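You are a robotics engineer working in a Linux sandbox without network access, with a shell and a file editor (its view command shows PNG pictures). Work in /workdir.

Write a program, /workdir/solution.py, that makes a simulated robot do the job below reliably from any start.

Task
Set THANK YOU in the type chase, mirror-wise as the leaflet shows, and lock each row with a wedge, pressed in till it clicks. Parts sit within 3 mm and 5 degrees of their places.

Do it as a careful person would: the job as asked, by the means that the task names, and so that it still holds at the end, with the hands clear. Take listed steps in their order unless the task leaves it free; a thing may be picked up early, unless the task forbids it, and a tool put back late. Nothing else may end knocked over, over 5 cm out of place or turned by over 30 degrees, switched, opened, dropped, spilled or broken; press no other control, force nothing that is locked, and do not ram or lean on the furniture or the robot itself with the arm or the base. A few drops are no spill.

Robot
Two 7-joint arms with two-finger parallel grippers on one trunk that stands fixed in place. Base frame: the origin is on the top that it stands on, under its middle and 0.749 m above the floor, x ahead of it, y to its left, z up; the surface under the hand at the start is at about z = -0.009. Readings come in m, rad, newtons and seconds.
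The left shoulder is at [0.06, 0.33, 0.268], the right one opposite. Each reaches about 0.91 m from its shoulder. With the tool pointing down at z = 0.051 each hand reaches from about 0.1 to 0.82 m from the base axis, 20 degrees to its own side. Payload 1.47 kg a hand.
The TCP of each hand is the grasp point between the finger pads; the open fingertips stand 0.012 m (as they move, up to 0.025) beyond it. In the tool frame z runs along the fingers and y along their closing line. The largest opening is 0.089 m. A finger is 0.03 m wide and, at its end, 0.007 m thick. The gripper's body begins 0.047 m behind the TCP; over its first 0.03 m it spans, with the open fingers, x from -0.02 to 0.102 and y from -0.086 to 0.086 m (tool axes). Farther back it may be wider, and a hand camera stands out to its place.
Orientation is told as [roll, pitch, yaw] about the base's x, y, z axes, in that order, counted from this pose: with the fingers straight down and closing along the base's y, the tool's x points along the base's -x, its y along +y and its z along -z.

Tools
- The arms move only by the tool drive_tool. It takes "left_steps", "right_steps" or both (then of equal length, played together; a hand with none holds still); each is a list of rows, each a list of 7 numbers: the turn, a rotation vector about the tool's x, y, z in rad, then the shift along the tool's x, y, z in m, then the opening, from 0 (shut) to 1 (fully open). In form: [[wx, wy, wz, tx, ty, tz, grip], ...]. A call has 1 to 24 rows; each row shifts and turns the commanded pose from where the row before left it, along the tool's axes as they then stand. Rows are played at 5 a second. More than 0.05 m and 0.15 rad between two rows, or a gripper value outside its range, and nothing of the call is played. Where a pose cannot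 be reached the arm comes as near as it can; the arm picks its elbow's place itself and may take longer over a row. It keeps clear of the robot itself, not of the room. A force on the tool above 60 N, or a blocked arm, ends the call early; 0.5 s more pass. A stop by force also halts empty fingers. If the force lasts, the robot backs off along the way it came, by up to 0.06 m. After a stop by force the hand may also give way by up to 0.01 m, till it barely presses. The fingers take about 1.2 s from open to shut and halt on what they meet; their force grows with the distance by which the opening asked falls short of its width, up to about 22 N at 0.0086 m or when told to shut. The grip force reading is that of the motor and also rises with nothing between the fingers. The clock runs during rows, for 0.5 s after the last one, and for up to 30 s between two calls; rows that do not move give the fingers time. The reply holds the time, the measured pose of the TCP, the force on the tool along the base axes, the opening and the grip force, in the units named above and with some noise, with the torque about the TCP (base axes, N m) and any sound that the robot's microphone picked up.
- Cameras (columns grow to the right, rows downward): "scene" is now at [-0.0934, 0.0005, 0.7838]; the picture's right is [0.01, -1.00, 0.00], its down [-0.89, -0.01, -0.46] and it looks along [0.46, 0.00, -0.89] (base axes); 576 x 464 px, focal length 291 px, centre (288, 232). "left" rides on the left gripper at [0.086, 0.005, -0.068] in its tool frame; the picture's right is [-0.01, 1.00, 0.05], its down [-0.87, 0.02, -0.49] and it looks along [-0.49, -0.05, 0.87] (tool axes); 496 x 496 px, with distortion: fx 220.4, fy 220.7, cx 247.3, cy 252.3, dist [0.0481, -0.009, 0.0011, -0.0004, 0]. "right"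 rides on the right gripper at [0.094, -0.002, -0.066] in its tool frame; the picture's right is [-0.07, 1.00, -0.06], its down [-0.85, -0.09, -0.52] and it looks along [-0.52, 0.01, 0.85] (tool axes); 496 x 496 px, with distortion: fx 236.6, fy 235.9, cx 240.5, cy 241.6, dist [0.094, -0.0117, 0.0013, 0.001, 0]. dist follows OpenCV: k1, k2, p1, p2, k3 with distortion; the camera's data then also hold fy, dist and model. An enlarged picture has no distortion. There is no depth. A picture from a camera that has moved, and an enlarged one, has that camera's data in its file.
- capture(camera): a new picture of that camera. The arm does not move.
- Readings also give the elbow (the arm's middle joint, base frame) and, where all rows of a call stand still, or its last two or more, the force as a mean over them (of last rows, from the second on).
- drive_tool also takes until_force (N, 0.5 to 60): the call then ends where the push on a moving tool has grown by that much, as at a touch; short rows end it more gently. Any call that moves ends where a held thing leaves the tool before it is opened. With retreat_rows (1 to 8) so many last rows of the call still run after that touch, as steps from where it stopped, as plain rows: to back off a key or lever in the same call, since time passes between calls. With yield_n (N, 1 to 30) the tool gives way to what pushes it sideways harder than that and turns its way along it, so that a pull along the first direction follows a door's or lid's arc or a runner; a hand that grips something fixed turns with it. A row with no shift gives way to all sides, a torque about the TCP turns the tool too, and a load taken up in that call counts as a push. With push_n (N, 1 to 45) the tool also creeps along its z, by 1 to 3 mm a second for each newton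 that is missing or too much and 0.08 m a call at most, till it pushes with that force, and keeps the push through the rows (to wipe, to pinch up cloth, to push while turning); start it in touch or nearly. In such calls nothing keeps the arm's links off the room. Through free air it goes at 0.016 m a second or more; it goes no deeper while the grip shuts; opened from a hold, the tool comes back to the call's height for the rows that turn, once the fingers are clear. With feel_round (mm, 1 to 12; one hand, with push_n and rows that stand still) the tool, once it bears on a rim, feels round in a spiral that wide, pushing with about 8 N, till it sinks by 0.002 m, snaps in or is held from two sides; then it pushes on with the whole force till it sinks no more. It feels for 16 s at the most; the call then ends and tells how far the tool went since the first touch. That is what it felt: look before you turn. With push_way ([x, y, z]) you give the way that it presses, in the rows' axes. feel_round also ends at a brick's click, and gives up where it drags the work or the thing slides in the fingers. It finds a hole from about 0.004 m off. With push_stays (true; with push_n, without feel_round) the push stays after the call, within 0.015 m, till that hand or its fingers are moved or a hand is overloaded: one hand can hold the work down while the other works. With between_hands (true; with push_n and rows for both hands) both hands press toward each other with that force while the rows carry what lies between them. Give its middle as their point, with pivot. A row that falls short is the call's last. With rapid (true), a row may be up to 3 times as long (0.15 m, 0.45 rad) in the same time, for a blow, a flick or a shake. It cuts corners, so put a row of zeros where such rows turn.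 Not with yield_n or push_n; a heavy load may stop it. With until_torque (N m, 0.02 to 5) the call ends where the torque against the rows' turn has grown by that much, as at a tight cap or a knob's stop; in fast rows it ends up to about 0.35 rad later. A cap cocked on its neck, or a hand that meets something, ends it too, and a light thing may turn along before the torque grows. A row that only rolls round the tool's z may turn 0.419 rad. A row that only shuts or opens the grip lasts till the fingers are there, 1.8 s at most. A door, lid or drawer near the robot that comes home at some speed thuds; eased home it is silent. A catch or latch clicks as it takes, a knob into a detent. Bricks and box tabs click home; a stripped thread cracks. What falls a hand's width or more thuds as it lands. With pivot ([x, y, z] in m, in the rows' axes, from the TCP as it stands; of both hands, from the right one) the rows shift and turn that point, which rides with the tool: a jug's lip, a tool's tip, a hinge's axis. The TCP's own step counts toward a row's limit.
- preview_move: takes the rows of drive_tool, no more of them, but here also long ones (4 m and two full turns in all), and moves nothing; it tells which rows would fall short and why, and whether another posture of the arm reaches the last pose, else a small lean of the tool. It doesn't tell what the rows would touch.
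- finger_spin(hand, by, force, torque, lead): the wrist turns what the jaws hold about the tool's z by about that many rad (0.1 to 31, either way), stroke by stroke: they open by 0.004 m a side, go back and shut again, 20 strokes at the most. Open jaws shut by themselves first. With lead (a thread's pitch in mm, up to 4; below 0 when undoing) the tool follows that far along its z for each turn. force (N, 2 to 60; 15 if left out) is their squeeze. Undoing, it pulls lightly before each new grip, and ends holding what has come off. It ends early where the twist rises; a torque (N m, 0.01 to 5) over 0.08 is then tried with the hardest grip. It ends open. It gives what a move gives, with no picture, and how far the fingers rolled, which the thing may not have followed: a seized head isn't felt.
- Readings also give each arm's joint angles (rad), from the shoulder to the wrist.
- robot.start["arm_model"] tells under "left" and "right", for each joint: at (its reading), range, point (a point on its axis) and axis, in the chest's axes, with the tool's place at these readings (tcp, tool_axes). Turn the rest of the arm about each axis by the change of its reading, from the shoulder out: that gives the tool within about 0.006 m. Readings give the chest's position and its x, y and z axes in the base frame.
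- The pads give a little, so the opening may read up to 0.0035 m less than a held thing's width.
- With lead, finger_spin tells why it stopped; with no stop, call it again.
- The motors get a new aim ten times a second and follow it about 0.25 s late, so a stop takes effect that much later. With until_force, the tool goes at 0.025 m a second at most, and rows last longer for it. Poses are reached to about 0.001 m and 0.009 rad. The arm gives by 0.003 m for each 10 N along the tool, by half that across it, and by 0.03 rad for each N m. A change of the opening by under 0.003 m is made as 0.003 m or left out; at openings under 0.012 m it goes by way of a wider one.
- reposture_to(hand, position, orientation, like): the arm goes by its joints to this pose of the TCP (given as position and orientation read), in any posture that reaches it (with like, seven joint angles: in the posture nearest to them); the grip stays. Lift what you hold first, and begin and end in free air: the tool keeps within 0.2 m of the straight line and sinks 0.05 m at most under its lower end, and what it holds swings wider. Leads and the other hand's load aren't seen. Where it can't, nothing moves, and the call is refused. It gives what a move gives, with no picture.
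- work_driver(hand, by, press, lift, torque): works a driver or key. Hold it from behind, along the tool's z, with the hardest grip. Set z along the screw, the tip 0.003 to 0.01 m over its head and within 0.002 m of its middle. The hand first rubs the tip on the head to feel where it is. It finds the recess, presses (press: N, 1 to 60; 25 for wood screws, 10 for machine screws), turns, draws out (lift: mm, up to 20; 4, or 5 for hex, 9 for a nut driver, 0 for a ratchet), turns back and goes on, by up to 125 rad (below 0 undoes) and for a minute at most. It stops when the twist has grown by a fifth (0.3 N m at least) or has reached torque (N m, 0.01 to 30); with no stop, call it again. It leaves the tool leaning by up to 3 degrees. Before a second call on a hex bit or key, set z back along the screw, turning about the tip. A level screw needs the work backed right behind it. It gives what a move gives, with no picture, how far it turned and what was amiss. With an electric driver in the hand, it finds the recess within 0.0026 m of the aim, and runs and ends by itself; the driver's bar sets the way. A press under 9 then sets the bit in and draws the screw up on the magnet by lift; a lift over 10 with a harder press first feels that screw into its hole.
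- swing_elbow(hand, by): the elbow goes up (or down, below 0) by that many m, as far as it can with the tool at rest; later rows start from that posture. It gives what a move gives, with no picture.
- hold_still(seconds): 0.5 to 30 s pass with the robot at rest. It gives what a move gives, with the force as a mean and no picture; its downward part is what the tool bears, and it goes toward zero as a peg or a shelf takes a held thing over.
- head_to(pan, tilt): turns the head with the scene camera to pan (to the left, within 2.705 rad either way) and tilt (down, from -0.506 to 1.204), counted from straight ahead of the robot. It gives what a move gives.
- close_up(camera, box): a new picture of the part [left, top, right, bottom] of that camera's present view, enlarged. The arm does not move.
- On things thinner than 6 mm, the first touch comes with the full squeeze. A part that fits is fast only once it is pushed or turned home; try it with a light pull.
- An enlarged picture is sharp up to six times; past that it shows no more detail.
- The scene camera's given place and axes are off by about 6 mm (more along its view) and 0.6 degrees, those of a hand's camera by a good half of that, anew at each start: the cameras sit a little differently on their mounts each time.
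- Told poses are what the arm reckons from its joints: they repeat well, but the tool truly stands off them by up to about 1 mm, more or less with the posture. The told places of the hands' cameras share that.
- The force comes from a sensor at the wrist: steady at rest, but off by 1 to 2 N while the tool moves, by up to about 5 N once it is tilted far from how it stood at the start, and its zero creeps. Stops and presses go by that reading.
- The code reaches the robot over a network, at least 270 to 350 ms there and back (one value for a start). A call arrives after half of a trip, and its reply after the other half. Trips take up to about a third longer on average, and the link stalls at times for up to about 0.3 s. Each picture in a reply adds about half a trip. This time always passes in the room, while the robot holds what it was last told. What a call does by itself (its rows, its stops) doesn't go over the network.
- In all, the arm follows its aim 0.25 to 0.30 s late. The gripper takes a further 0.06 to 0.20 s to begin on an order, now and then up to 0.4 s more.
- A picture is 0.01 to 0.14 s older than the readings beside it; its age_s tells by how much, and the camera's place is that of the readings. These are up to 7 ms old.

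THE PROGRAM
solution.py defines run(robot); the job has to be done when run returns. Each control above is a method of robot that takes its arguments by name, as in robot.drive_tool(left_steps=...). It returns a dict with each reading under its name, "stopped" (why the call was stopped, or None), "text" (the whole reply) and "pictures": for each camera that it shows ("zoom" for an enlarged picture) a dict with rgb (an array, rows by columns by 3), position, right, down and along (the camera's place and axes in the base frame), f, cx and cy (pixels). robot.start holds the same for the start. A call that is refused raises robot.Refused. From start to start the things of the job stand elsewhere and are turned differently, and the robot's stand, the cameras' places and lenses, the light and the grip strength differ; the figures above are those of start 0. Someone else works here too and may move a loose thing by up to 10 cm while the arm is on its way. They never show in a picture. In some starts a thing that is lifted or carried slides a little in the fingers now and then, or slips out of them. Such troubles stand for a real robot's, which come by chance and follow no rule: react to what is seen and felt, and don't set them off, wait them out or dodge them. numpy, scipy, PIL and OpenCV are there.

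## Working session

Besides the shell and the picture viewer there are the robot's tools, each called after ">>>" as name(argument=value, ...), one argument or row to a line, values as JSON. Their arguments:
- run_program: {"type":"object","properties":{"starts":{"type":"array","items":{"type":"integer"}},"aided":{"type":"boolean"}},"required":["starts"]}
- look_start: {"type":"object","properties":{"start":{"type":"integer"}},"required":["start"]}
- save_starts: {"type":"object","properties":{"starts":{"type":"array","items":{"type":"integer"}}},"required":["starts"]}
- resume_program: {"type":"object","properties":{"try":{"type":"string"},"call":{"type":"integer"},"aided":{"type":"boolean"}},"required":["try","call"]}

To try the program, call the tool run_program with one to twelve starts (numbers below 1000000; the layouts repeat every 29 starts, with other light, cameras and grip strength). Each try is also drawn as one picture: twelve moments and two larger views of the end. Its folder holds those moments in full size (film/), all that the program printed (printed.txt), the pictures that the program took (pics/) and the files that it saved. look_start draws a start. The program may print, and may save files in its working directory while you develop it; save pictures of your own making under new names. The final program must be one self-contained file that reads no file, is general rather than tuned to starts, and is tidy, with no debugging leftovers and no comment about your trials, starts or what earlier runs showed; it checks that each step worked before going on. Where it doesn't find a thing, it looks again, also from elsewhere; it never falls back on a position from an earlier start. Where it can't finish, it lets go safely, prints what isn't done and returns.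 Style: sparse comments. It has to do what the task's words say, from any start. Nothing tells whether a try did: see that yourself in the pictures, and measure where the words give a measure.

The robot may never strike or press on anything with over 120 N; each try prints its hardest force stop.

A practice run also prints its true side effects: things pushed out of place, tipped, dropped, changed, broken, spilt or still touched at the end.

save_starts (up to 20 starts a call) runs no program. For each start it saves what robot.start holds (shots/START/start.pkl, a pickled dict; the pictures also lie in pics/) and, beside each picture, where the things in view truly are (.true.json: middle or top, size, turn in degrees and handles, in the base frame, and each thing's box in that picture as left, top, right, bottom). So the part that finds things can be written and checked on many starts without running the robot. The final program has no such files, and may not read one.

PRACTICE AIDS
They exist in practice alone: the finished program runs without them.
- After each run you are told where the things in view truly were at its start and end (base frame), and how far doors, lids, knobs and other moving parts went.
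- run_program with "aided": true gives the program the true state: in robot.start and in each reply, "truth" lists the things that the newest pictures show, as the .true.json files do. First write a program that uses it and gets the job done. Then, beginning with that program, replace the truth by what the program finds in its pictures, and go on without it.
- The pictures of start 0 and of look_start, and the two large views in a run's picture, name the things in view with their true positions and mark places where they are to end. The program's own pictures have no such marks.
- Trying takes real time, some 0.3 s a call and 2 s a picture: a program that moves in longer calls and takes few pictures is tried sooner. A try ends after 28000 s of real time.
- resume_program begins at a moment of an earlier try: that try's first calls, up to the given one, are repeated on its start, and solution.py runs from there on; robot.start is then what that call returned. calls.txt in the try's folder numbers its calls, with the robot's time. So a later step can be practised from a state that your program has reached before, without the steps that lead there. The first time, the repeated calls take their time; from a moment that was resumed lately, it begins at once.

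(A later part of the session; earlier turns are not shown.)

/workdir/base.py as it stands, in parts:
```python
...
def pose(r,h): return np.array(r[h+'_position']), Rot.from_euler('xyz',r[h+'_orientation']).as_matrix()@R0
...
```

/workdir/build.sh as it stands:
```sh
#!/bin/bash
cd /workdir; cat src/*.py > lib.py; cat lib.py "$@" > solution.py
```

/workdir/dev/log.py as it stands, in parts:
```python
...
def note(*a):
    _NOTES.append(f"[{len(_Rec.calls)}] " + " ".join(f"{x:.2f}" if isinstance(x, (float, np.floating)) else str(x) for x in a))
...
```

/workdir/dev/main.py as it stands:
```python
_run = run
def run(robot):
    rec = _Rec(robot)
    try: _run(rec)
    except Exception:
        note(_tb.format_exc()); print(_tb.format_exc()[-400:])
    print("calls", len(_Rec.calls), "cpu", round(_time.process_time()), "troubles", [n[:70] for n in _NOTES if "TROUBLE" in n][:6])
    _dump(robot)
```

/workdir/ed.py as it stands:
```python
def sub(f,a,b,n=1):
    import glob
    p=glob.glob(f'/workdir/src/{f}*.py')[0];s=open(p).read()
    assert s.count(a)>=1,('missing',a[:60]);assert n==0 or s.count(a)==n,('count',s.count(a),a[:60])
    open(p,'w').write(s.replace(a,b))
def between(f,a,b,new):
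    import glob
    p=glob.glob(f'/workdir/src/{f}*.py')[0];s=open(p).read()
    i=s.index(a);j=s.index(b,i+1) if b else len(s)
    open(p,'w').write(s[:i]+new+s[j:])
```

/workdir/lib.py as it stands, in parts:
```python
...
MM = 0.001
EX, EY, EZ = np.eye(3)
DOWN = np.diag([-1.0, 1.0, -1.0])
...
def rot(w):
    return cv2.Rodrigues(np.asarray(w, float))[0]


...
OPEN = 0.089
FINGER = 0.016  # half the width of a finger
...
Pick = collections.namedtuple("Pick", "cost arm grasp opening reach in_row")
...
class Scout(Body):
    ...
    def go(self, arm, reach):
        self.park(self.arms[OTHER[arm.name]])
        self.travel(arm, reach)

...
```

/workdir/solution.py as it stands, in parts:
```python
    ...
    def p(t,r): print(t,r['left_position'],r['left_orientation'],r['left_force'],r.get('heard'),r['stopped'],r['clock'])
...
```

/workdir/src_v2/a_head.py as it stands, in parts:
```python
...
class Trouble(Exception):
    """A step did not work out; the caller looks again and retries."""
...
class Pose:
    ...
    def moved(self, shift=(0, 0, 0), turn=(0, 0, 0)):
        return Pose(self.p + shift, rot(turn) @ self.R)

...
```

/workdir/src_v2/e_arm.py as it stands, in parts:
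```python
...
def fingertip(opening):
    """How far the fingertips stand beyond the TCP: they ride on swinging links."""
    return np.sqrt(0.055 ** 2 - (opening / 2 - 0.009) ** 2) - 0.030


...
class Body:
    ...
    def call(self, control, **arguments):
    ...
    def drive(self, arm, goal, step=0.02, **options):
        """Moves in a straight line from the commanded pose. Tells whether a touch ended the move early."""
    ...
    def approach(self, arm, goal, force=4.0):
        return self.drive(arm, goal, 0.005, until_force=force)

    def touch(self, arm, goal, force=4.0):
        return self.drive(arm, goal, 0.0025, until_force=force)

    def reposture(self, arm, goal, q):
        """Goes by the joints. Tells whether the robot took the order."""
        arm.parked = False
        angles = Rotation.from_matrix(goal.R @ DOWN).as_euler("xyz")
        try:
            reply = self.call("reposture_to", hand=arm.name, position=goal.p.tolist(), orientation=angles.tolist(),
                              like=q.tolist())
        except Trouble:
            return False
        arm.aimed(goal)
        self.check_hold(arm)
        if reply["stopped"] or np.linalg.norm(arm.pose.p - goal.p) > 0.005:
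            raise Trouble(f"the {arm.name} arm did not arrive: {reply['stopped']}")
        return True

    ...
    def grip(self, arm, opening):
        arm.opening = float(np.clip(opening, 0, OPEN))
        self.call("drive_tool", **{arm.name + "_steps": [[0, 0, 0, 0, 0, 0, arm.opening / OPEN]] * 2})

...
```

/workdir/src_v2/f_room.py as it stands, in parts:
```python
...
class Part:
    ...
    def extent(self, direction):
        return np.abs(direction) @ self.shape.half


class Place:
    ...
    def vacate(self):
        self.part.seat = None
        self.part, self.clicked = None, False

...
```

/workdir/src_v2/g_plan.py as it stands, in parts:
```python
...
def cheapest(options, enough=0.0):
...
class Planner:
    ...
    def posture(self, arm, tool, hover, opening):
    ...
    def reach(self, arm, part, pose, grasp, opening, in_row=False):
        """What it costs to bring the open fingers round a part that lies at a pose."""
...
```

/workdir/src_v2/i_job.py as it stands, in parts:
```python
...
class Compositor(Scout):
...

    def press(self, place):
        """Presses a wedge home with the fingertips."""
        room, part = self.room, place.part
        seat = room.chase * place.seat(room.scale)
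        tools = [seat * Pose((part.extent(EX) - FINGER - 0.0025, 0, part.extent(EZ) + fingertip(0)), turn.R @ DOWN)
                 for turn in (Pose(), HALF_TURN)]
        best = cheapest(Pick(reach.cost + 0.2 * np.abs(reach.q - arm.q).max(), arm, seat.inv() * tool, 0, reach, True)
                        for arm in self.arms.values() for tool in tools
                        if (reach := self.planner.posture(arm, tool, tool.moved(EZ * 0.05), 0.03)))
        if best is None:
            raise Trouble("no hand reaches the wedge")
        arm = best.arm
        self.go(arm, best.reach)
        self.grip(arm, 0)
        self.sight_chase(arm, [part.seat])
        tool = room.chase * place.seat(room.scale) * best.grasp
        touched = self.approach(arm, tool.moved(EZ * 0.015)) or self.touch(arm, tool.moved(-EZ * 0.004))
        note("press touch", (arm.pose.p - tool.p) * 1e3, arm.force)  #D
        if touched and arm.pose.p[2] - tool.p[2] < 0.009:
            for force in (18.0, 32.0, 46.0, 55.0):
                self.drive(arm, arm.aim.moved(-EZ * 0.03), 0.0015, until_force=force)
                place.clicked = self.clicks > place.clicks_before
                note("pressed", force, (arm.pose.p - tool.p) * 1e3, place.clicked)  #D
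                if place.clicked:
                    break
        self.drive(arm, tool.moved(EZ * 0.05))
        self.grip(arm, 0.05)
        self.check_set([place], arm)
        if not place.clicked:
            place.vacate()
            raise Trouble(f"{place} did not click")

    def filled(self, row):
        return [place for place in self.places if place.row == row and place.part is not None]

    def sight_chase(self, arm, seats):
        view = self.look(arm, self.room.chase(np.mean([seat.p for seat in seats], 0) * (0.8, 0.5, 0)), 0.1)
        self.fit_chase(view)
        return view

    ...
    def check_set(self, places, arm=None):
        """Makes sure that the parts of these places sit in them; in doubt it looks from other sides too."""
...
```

```bash
cd /workdir && cat src/c_vision.py src/d_find.py
```

```text
# ---------------------------------------------------------------- pictures

OPPONENT = np.array([[1 / 3, 1, 0.5], [1 / 3, -1, 0.5], [1 / 3, 0, -1]], np.float32)


def camera_pose(picture):
    u, _, v = np.linalg.svd(np.stack([picture[k] for k in ("right", "down", "along")], 1))
    return Pose(picture["position"], u @ v)


def sample(image, uv):
    flat = np.ascontiguousarray(uv, np.float32).reshape(len(uv), -1, 2)
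    out = cv2.remap(image, flat, None, cv2.INTER_LINEAR, borderMode=cv2.BORDER_REPLICATE)
    return out.reshape(uv.shape[:-1] + image.shape[2:])


class View:
    """A picture without distortion, and where it was taken from."""

    def __init__(self, rgb, pose, f, centre, valid=None):
        self.rgb, self.pose, self.f, self.centre = rgb, pose, f, np.array(centre, float)
        self.valid = np.ones(rgb.shape[:2], bool) if valid is None else valid
        self.log = np.log(rgb.astype(np.float32) + 12)
        self.cache = {}

    def project(self, points):
        d = self.pose.local(points)
        return d[..., :2] / np.maximum(d[..., 2:], 1e-3) * self.f + self.centre

    def rays(self, uv):
        xy = (np.asarray(uv, float) - self.centre) / self.f
        return np.concatenate([xy, np.ones_like(xy[..., :1])], -1) @ self.pose.R.T

    def ground(self, uv, z):
        ray = self.rays(uv)
        return self.pose.p + ray * (z - self.pose.p[2]) / ray[..., 2:]

    def pixel(self, point):
        return max(self.pose.local(point)[2], 0.02) / self.f

    def shows(self, uv, margin=3):
        size = np.array(self.rgb.shape[1::-1])
        i = np.clip(uv, 0, size - 1).astype(int)
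        return ((uv >= margin) & (uv < size - 1 - margin)).all(-1) & self.valid[i[..., 1], i[..., 0]]

    def smooth(self, sigma):
        sigma = max(0.8, round(sigma * 2) / 2)
        if sigma not in self.cache:
            self.cache[sigma] = cv2.GaussianBlur(self.log @ OPPONENT, (0, 0), sigma)
        return self.cache[sigma]

    def edges(self, sigma):
        """Edge direction as (cos 2a, sin 2a), fading to zero where there is only grain."""
        key = ("edges", round(sigma * 2))
        if key not in self.cache:
            gx, gy = (cv2.Scharr(self.smooth(sigma), -1, *d) / 32 for d in ((1, 0), (0, 1)))
            xx, yy, xy = (gx * gx).sum(-1), (gy * gy).sum(-1), (gx * gy).sum(-1)
            floor = max(5 * np.percentile((xx + yy)[self.valid][::7], 40), (0.018 / max(sigma, 0.8)) ** 2)
            self.cache[key] = np.dstack([xx - yy, 2 * xy]) / (xx + yy + np.float32(floor))[..., None]
        return self.cache[key]

    def trace(self, shape, pose, covers=()):
        """The shown edge points: in the room, in the picture, their normals there, and their lighter side."""
        points = pose(shape.points)
        uv = self.project(points)
        keep = shape.visible(pose, self.pose.p, covers) & self.shows(uv)
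        points, uv = points[keep], uv[keep]
        normal = unit(self.project(points + shape.along[keep] @ pose.R.T * 1e-4) - uv)[:, ::-1] * (1, -1)
        lighter = self.project(points + shape.lighter[keep] @ pose.R.T * 1e-4) - uv
        return points, uv, normal, np.sign(np.round((lighter * normal).sum(1), 9))

    def measure(self, shape, pose, reach, covers=()):
        """Searches across each edge point for the picture's edge. Offsets are in pixels."""
        points, uv, normal, lighter = self.trace(shape, pose, covers)
        if len(points) < 12:
            return None
        step = max(0.5, reach / self.pixel(points.mean(0)) / 7)
        k = np.arange(-9, 10)
        profile = sample(self.smooth(step * 0.7), uv[:, None] + normal[:, None] * (k * step)[:, None])
        slope = profile[:, 2:] - profile[:, :-2]
        strength = np.linalg.norm(slope, axis=-1)
        signed = slope @ np.float32([1, 0, 0] if shape.kind == "chase" else [0.7, 0.4, 0.8]) * lighter[:, None]
        strength = np.where(lighter[:, None] == 0, strength, np.maximum(signed, 0))
        inner = strength[:, 1:-1]
        peaks = inner * (inner >= strength[:, :-2]) * (inner >= strength[:, 2:])
        best = (np.sqrt(peaks) * np.exp(-0.5 * (k[2:-2] / 6) ** 2)).argmax(1)
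        rows = np.arange(len(best))
        a, b, c = (strength[rows, best + i] for i in range(3))
        offset = (k[2:-2][best] + np.clip(0.5 * (a - c) / (a - 2 * b + c - 1e-9), -1, 1)) * step
        peak = peaks[rows, best]
        return points, uv, normal, offset, peak ** 2 / (peak ** 2 + 0.04 ** 2), step

    def gradient(self, points, normal):
        """How the picture of each point moves along its normal as the point moves."""
        d = self.pose.local(points)
        g = np.column_stack([normal, -(normal * d[:, :2]).sum(1) / d[:, 2]]) * self.f / d[:, 2:]
        return g @ self.pose.R.T

    def support(self, shape, pose, covers=()):
        """How well the picture bears a pose out: near 1 for a match, near 0 for none."""
        points, uv, normal, _ = self.trace(shape, pose, covers)
        if len(points) < 25:
            return 0.0
        sigma = float(np.clip(0.2 * MM / self.pixel(points.mean(0)), 0.8, 1.5))
        field = sample(self.edges(sigma), uv[:, None] + normal[:, None] * sigma * np.array([[-1], [0], [1]]))
        wanted = np.column_stack([normal[:, 0] ** 2 - normal[:, 1] ** 2, 2 * normal[:, 0] * normal[:, 1]])
        agree = (field * wanted[:, None]).sum(-1)
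        return float(np.maximum(3 * agree - 2 * np.linalg.norm(field, axis=-1), 0).max(1).mean())


def overhead(views, low, high, z, pixel):
    """The views of one standpoint, redrawn as if the camera looked straight down."""
    eye = views[0].pose.p
    size = np.round((np.array(high) - low) / pixel).astype(int)
    f, centre = (eye[2] - z) / pixel, np.array([high[1] - eye[1], high[0] - eye[0]]) / pixel
    pose = Pose(eye, np.stack([-EY, -EX, -EZ], 1))
    v, u = np.indices(size)
    points = np.dstack([high[0] - v * pixel, high[1] - u * pixel, np.full(size, z)])
    rgb, valid = None, np.zeros(size, bool)
    for view in views:
        uv = view.project(points)
        shown = view.shows(uv, 1)
        if not shown.any():
            continue
        shrink = pixel / view.pixel(points[shown].mean(0))
        drawn = sample(cv2.GaussianBlur(view.rgb, (0, 0), 0.35 * shrink) if shrink > 1.3 else view.rgb, uv)
        rgb = drawn if rgb is None else np.where(shown[..., None], drawn, rgb)
        valid |= shown
    if rgb is None:
        raise Trouble("the place is out of the picture")
    return View(rgb, pose, f, centre, valid)


# How far a fit may stray from its first guess: shifts in m, then turns in rad, along the base axes.
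FREE = np.array([0.01, 0.01, 0.01, 0.3, 0.3, 0.3])
FLAT = np.array([0.01, 0.01, 0.01, 1e-5, 1e-5, 0.3])
SLIDING = np.array([0.01, 0.01, 1e-6, 1e-5, 1e-5, 0.3])
NUDGED = np.array([3e-4, 3e-4, 1e-6, 1e-5, 1e-5, 1e-5])


def refine(shape, guess, views, reach=2.5 * MM, freedom=FREE, covers=()):
    """Fits a pose to the edges in the views. Gives the pose and its support."""
    pose = guess
    for share in (1, 1, 0.6, 0.6, 0.35, 0.2):
        found = [(v, m) for v in views if (m := v.measure(shape, pose, reach * share, covers)) is not None]
        if not found:
            return guess, 0.0
        rows, offsets, weights = [], [], []
        for view, (points, _, normal, offset, weight, step) in found:
            g = view.gradient(points, normal)
            rows.append(np.hstack([g, np.cross(points - pose.p, g)]) / (2 * step))
            offsets.append(offset / (2 * step))
            weights.append(weight)
        J, offset, weight = np.vstack(rows) * freedom, np.concatenate(offsets), np.concatenate(weights)
        strayed = np.r_[pose.p - guess.p, rotvec(pose.R @ guess.R.T)] / freedom
        change = np.zeros(6)
        for softness in (6, 2, 1, 1):
            w = 0.3 * weight / (1 + (offset - J @ change) ** 2 / softness) ** 2
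            change = np.linalg.solve((J.T * w) @ J + np.eye(6), (J.T * w) @ offset - strayed)
        pose = pose.moved(*np.split(change * freedom, 2))
    return pose, float(np.mean([v.support(shape, pose, covers) for v, _ in found]))


def sweep(shape, view, poses, span, step, covers=(), keep=3):
    """Slides each pose over a level grid and gives those that meet the picture's edges best."""
    pixel = view.pixel(poses[0].p)
    key = ("sweep", round(2 * step / pixel))
    if key not in view.cache:
        field = view.edges(float(np.clip(0.3 * step / pixel, 0.8, 2)))
        view.cache[key] = cv2.GaussianBlur(field, (0, 0), 0.55 * step / pixel)
    ticks = np.arange(-round(span / step), round(span / step) + 1) * step
    shifts = np.array([(x, y, 0) for x in ticks for y in ticks])
    results = []
    for pose in poses:
        _, uv, normal, _ = view.trace(shape, pose, covers)
        if len(uv) < 20:
            continue
        uv, normal = uv[::2].astype(np.float32), normal[::2]
        moves = (view.project(pose.p + shifts) - view.project(pose.p)).astype(np.float32)
        wanted = np.float32([normal[:, 0] ** 2 - normal[:, 1] ** 2, 2 * normal[:, 0] * normal[:, 1]]).T
        score = sample(view.cache[key], moves[:, None] + uv).reshape(len(moves), -1) @ wanted.ravel() / (len(uv) + 8)
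        results.append((score.max(), pose.moved(shifts[score.argmax()])))
    return [pose for _, pose in sorted(results, key=lambda r: -r[0])[:keep]]


def best_fit(shape, guesses, views, **options):
    """Of fits that are borne out about equally, the one that explains more edges wins."""
    def merit(fit):
        return fit[1] * sum(shape.visible(fit[0], view.pose.p).sum() for view in views) ** 0.35

    return max((refine(shape, guess, views, **options) for guess in guesses), key=merit, default=(None, 0.0))


# ---------------------------------------------------------------- finding things

WORK_LOW, WORK_HIGH = np.array([0.04, -0.54]), np.array([0.64, 0.46])
MAP_LOW, MAP_HIGH = WORK_LOW - 0.1, WORK_HIGH + 0.1
FACES = [rot(w) for w in (0 * EX, EY * np.pi / 2, -EY * np.pi / 2, EX * np.pi / 2, -EX * np.pi / 2, EX * np.pi)]
ANGLES = np.radians(np.arange(0, 360, 5))
POLAR = np.linspace(0.15, 2.5, 14)[:, None, None] * np.stack([np.cos(ANGLES), np.sin(ANGLES)], -1)


def disc(radius):
    return cv2.getStructuringElement(cv2.MORPH_ELLIPSE, (2 * round(radius) + 1,) * 2)


def peaks_of(image, apart, least):
    v, u = np.nonzero((image >= ndimage.maximum_filter(image, 2 * round(apart) + 1)) & (image > least))
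    return np.column_stack([u, v])[np.argsort(-image[v, u])]


def colour_at(view, points):
    return np.median(sample(view.smooth(1), view.project(np.reshape(points, (1, -1, 3))))[0], axis=0)


def covered(view, points, grow=0):
    hull = cv2.convexHull(np.round(view.project(points)).astype(np.int32))
    mask = cv2.fillConvexPoly(np.zeros(view.valid.shape, np.uint8), hull, 1)
    return cv2.dilate(mask, disc(grow)) > 0


def chase_box(pose, scale):
    half = np.array(CHASE) / 2 * scale * MM
    return Box(pose.moved(-half[2] * EZ), half)


def find_chase(top, white, z, scales):
    """Gives the chase's pose at height z, its scale and its support."""
    colour = top.smooth(1.5) - white
    grey = (np.linalg.norm(colour[..., 1:], axis=-1) < 0.16) & (colour[..., 0] < -0.3) & top.valid
    pixel = top.pixel(EZ * z)
    best = (None, 1.0, 0.0)
    near, far = (cv2.GaussianBlur(np.float32(grey), (0, 0), r / pixel) for r in (0.05, 0.11))
    inside = ndimage.distance_transform_edt(np.pad(top.valid, 1))[1:-1, 1:-1] * pixel > 0.08
    for uv in peaks_of((near - 0.7 * far) * inside, 0.03 / pixel, 0.08)[:8]:
        for scale in scales:
            shape = shape_of("chase", scale)
            poses = [Pose(top.ground(uv, z), rot(EZ * a)) for a in np.radians(np.arange(0, 360, 3))]
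            pose, _ = best_fit(shape, sweep(shape, top, poses, 0.04, 0.005, keep=2), [top], reach=8 * MM, freedom=FLAT)
            if pose is None:
                continue
            pose, support = refine(shape, pose, [top], 3 * MM, FLAT)
            support *= top.shows(top.project(pose(shape.points))).mean()
            if support > best[2]:
                ratio = (top.pose.p[2] - z) / (top.pose.p[2] - pose.p[2])
                best = (Pose(top.ground(top.project(pose.p), z), pose.R), scale * ratio, support)
        if best[2] > 0.7:
            break
    return best


def woodiness(view, white, hidden):
    """1 where the picture has the colour of the wooden top, 0 where it is pale or gaudy, NaN where it is hidden."""
    middle = [(x, y, 0) for x in np.linspace(0.05, 0.45, 15) for y in np.linspace(-0.25, 0.25, 15)]
    warmth = (view.smooth(0.8) - white)[..., 1:].sum(-1) / (colour_at(view, middle) - white)[1:].sum()
    wood = np.where(hidden, np.nan, np.clip(np.minimum(warmth, 2.8 - warmth), 0, 1))
    return np.pad(np.float32(wood[1:-1, 1:-1]), 1, constant_values=np.nan)


def fit_outline(view, wood, lines, guess, span, turn):
    """Places an outline so that its lines have the wooden top on their right and a pale thing on their left."""
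    edges = [(point, np.cross(unit((b - a) * (1, 1, 0)), EZ)) for a, b in np.array(list(lines), float)
             for point in np.linspace(a, b, int(np.linalg.norm(b - a) / 0.016) + 2)[1:-1]]
    points, outward = map(np.array, zip(*edges))
    for step, band in ((0.012, 0.016), (0.004, 0.009), (0.001, 0.005)):
        ticks = [np.arange(-reach, reach + 1e-6, step) for reach in span]
        shifts = np.array([(x, y, 0) for x in ticks[0] for y in ticks[1]]) @ guess.R.T
        fits = []
        for angle in np.arange(-turn, turn + 1e-6, 4 * step):
            pose = guess.moved(turn=EZ * angle)
            right, left = (sample(wood, view.project(pose(points + side * band * outward) + shifts[:, None]))
                           for side in (1, -1))
            contrast = np.nan_to_num(right - left, nan=0.1).mean(1)
            fits.append((contrast.max(), pose.moved(shifts[contrast.argmax()])))
        contrast, guess = max(fits, key=lambda fit: fit[0])
        span, turn = np.minimum(span, 2 * step), 4 * step
    note("outline", _ps(guess), contrast)  #D
    return guess if contrast > 0.17 else None


def whitened(points):
    middle = points.mean(0)
    spread, axes = np.linalg.eigh(np.cov(points.T))
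    return middle, axes * np.sqrt(np.maximum(spread, 1e-12)) @ axes.T


@functools.cache
def glyph_signature(letter):
    middle, root = whitened((np.argwhere(glyph_mask(letter))[:, ::-1] - 100) / 4)
    pattern = ndimage.gaussian_filter(on_glyph(letter, middle + POLAR @ root) * 1.0, 0.7, mode=("nearest", "wrap"))
    return middle, root, np.stack([np.roll(pattern, i, 1) for i in range(len(ANGLES))])


def read_glyph(top, blob, z, scale):
    """Matches a dark blob to the letters under any slant. Gives (letter, pose) guesses."""
    flip = np.array([1, -1])
    centre, root = whitened(np.argwhere(blob)[:, ::-1] * flip)
    pattern = sample(np.float32(blob), (centre + POLAR @ root) * flip)
    pattern = ndimage.gaussian_filter(pattern, 0.7, mode=("nearest", "wrap"))
    misfit = {k: ((glyph_signature(k)[2] - pattern) ** 2).mean((1, 2)) for k in GLYPHS}
    point = top.ground(centre * flip, z)
    ray = unit(point - top.pose.p)
    for letter in sorted(GLYPHS, key=lambda k: misfit[k].min())[:2]:
        cost = misfit[letter]
        middle, own, _ = glyph_signature(letter)
        dips = np.nonzero((cost <= np.roll(cost, 1)) & (cost < np.roll(cost, -1))
                          & (cost < min(0.085, min(m.min() for m in misfit.values()) + 0.025)))[0]
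        if letter == "O" and len(dips):
            dips = np.arange(0, 36, 3)
        for angle in ANGLES[dips[dips < 36] if letter in EITHER_WAY else dips]:
            across, up = root @ rot(EZ * angle)[:2, :2] @ np.linalg.inv(own)
            level = np.outer(EX, up) - np.outer(EY, across)
            u, s, vt = np.linalg.svd(level - np.outer(ray, ray @ level), full_matrices=False)
            slant = np.outer(ray, vt[1]) * np.sqrt(1 - (s[1] / s[0]) ** 2)
            for axes in (level, u * s / s[0] @ vt + slant, u * s / s[0] @ vt - slant):
                a, _, b = np.linalg.svd(axes, full_matrices=False)
                R = np.column_stack([a @ b, np.cross(*(a @ b).T)])
                if R[2, 2] > -0.3:
                    yield letter, Pose(point - R @ np.r_[middle, BODY / 2] * scale * MM, R)


def find_letters(top, allowed, z, scale, views=None):
    """Blocks whose raised letter shows at about height z, as (support, letter, pose)."""
    pixel = top.pixel(EZ * z)
    warmth = cv2.GaussianBlur(top.log @ np.float32([2.5, 0, -1.5]), (0, 0), 0.5 * MM / pixel)
    ink = cv2.morphologyEx(warmth, cv2.MORPH_BLACKHAT, disc(8 * MM / pixel))
    deepest = cv2.dilate(cv2.erode(ink, disc(1.5 * MM / pixel)), disc(7 * MM / pixel))
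    found, taken = [], ~allowed
    for share in (0.55, 0.72):
        mask = np.uint8(ink > np.maximum(0.35, share * deepest))
        labels, _ = ndimage.label(cv2.morphologyEx(mask, cv2.MORPH_OPEN, disc(1.2 * MM / pixel)))
        areas = np.bincount(labels.ravel()) * (pixel / scale / MM) ** 2
        for label in np.nonzero((areas > 90) & (areas < 850))[0]:
            blob = labels == label
            if taken[blob].mean() > 0.5:
                continue
            guesses = [(k, g) for k, pose in read_glyph(top, blob, z, scale)
                       for g in sweep(shape_of(k, scale), top, [pose], 1.5 * MM, 1.5 * MM)]
            freedom = FREE * (1, 1, 1 if views else 0.05, 1, 1, 1)
            fits = [(*refine(shape_of(k, scale), g, views or [top], 3 * MM, freedom), k) for k, g in guesses]
            if fits:
                pose, _, letter = max(fits, key=lambda f: f[1])
                pose, support = refine(shape_of(letter, scale), pose, views or [top], 2 * MM, freedom)
                if support > 0.55:
                    found.append((support, letter, pose))
                    taken = taken | blob
    return found


def lumps(top, allowed, z):
    """Places with edges in several directions, as a small thing has."""
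    pixel = top.pixel(EZ * z)
    field = top.edges(1.0) * (allowed & (cv2.erode(np.uint8(top.valid), disc(3)) > 0))[..., None]
    size = np.linalg.norm(field, axis=-1)
    spread = cv2.GaussianBlur(np.dstack([size, field]) * size[..., None], (0, 0), 11 * MM / pixel)
    mixed = spread[..., 0] - np.linalg.norm(spread[..., 1:], axis=-1)
    return [top.ground(uv, z) for uv in peaks_of(mixed * allowed, 8 * MM / pixel, 25 * pixel)]


def resting_fit(shape, top, point, faces, views, covers=(), span=14 * MM, freedom=FREE):
    """The best fit of a shape that lies on one of the faces near a point."""
    guesses = []
    for face in faces:
        poses = [Pose(point, rot(EZ * a) @ face) for a in ANGLES[::2]]
        guesses += sweep(shape, top, poses, span, 2 * MM, covers, keep=4)
    pose, _ = best_fit(shape, guesses, views, reach=3.5 * MM, freedom=freedom, covers=covers)
    return (None, 0.0) if pose is None else refine(shape, pose, views, 2 * MM, freedom, covers)


def tint(view, pose, white):
    """How red and how yellow a thing is."""
    spots = np.array(list(itertools.product((-3, 0, 3), (-10, -5, 0, 5, 10), (-5, 0, 5)))) * MM
    return (colour_at(view, pose(spots)) - white)[1:]
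```

```bash
cd /workdir && ls runs | tail -8; tail -40 solution.py; for d in runs/019*; do cat $d/printed.txt | cut -c1-260 | head -40; done
```

```text
016_start19
016_start31
016_start37
016_start42
016_start49
017_start14
018_start14
019_start14
import numpy as np
from scipy.spatial.transform import Rotation
def run(robot):
    def d(rows,**k): return robot.drive_tool(left_steps=[list(map(float,r)) for r in rows],**k)
    r=d([[0,0,-np.pi/2/12,0,0,0,0]]*12)
    R=Rotation.from_euler('xyz',r['left_orientation']).as_matrix()@np.diag([-1,1,-1])
    r=d([[0,0,0,*((np.array([0.3762,-0.0797,0.058])-r['left_position'])@R),0]])
    r=d([[0,0,0,0,0,0.0015,0]]*24,until_force=4)
    def p(t,r): print(t,r['left_position'],r['left_orientation'],r['left_force'],r.get('heard'),r['stopped'],r['clock'])
    try:
        r=d([[0,0,0,0,0,0,0]]*12,push_n=20,yield_n=2);p('y',r)
    except robot.Refused as e: print(e)
    r=d([[0,0,0,0,0,0,0]]*12,push_n=20);p('n',r)
    r2=robot.hold_still(seconds=0.5);p('after',r2)
    for f in (20,26,32,37,41,45):
        s=np.array(r['left_force'])*(1,1,0)@R*0.00015
        r=d([[0,0,0,*(s/4),0]]*4+[[0,0,0,0,0,0,0]]*6,push_n=f);p(f,r)
        if r.get('heard'): break
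    d([[0,0,0,0,0,-0.02,0]]*3)
y [0.3769, -0.0796, 0.047] [-0.002, 0.007, 1.52] [-1.1, 0.2, 19.7] None None 533.0
n [0.3769, -0.0797, 0.047] [-0.002, 0.007, 1.52] [-1.4, 0.8, 21.6] None None 536.2
after [0.3769, -0.0797, 0.047] [-0.002, 0.007, 1.52] [-1.4, 0.9, 21.4] None None 537.6
20 [0.3769, -0.0796, 0.047] [-0.002, 0.007, 1.52] [-0.9, 0.0, 19.8] None None 540.5
26 [0.3771, -0.0799, 0.0469] [0.0, 0.003, 1.52] [-3.1, 2.4, 26.1] None None 543.3
32 [0.3772, -0.0799, 0.0468] [0.0, 0.002, 1.52] [-3.6, 4.7, 31.8] None None 546.2
37 [0.3773, -0.0799, 0.0467] [0.0, 0.003, 1.52] [-5.1, 5.6, 36.8] None None 549.1
41 [0.3772, -0.0797, 0.0466] [-0.002, 0.007, 1.52] [-5.5, 6.4, 41.6] None None 552.0
45 [0.3773, -0.0797, 0.0459] [-0.004, 0.007, 1.52] [-5.4, 7.7, 44.9] snap None 554.8
```

```bash
cd /workdir && cat > /tmp/e.py <<'EOF'
from ed import *
between('i','    def press(self, place):','    def filled(self, row):','''    def press(self, place):
        """Presses a wedge home with the shut fingertips, keeping them off its neighbour."""
        room, part = self.room, place.part
        seat, height = room.chase * place.seat(room.scale), part.extent(EZ) + fingertip(0)
        stands = [(cost, Pose((part.extent(EX) - half - 2.5 * MM, 0, height), rot(EZ * (yaw + turn)) @ DOWN))
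                  for cost, half, yaw in ((0, 7 * MM, np.pi / 2), (2, FINGER, 0)) for turn in (0, np.pi)]
        best = cheapest(Pick(cost + reach.cost + 0.2 * np.abs(reach.q - arm.q).max(), arm, stand, 0, reach, True)
                        for arm in self.arms.values() for cost, stand in stands
                        if (reach := self.planner.posture(arm, seat * stand, seat * stand.moved(EZ * 0.05), 0.05)))
        if best is None:
            raise Trouble("no hand reaches the wedge")
        arm = best.arm
        self.go(arm, best.reach)
        self.grip(arm, 0)
        self.sight_chase(arm, [part.seat])
        tool = room.chase * place.seat(room.scale) * best.grasp
        touched = self.approach(arm, tool.moved(EZ * 0.015)) or self.touch(arm, tool.moved(-EZ * 0.004))
        note("press touch", (arm.pose.p - tool.p) * 1e3, arm.force, best.cost)  #D
        if touched and arm.pose.p[2] - tool.p[2] < 0.009:
            for force in (16.0, 30.0, 45.0):
                if self.clicks == place.clicks_before:
                    self.push(arm, force)
                    note("pressed", force, (arm.pose.p - tool.p) * 1e3, arm.force, self.clicks > place.clicks_before)  #D
            if self.clicks == place.clicks_before:
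                self.drive(arm, arm.aim.moved(-EZ * 0.004), 0.0004, until_force=10.0)
                note("pressed more", (arm.pose.p - tool.p) * 1e3, arm.force, self.clicks > place.clicks_before)  #D
        place.clicked = self.clicks > place.clicks_before
        self.drive(arm, arm.aim.moved(EZ * 0.025), 0.008)
        self.drive(arm, tool.moved(EZ * 0.05))
        self.grip(arm, 0.05)
        self.check_set([place], arm)
        if not place.clicked:
            place.vacate()
            raise Trouble(f"{place} did not click")

''')
sub('e','''    def reposture(self, arm, goal, q):''','''    def push(self, arm, force):
        """Presses along the fingers and gives way to the side, so that the work is not shoved along."""
        rows = [[0, 0, 0, 0, 0, 0, arm.opening / OPEN]] * 14
        self.call("drive_tool", **{arm.name + "_steps": rows}, push_n=force, yield_n=2.0)
        arm.aim = arm.pose

    def reposture(self, arm, goal, q):''')
EOF
python3 /tmp/e.py 2>&1 || PYTHONPATH=. python3 /tmp/e.py; ./build.sh dev/log.py dev/main.py; python3 -c "import solution"
```

```text
(no output)
```

```bash
cd /workdir && ls runs | sed 's/.*start//' | sort -n | uniq | tr '\n' ' '; ls runs | grep -E '^01[1-6]' | tr '\n' ' '
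```

```text
0 1 2 3 4 5 6 7 8 9 10 11 12 13 14 15 16 17 18 19 20 31 37 42 49 011_start17 012_start0 012_start1 012_start12 012_start20 012_start3 012_start4 012_start5 012_start8 013_start1 013_start20 014_start17 015_start1 015_start10 015_start13 015_start2 015_start20 015_start6 015_start7 015_start9 016_start11 016_start14 016_start15 016_start16 016_start18 016_start19 016_start31 016_start37 016_start42 016_start49 
```

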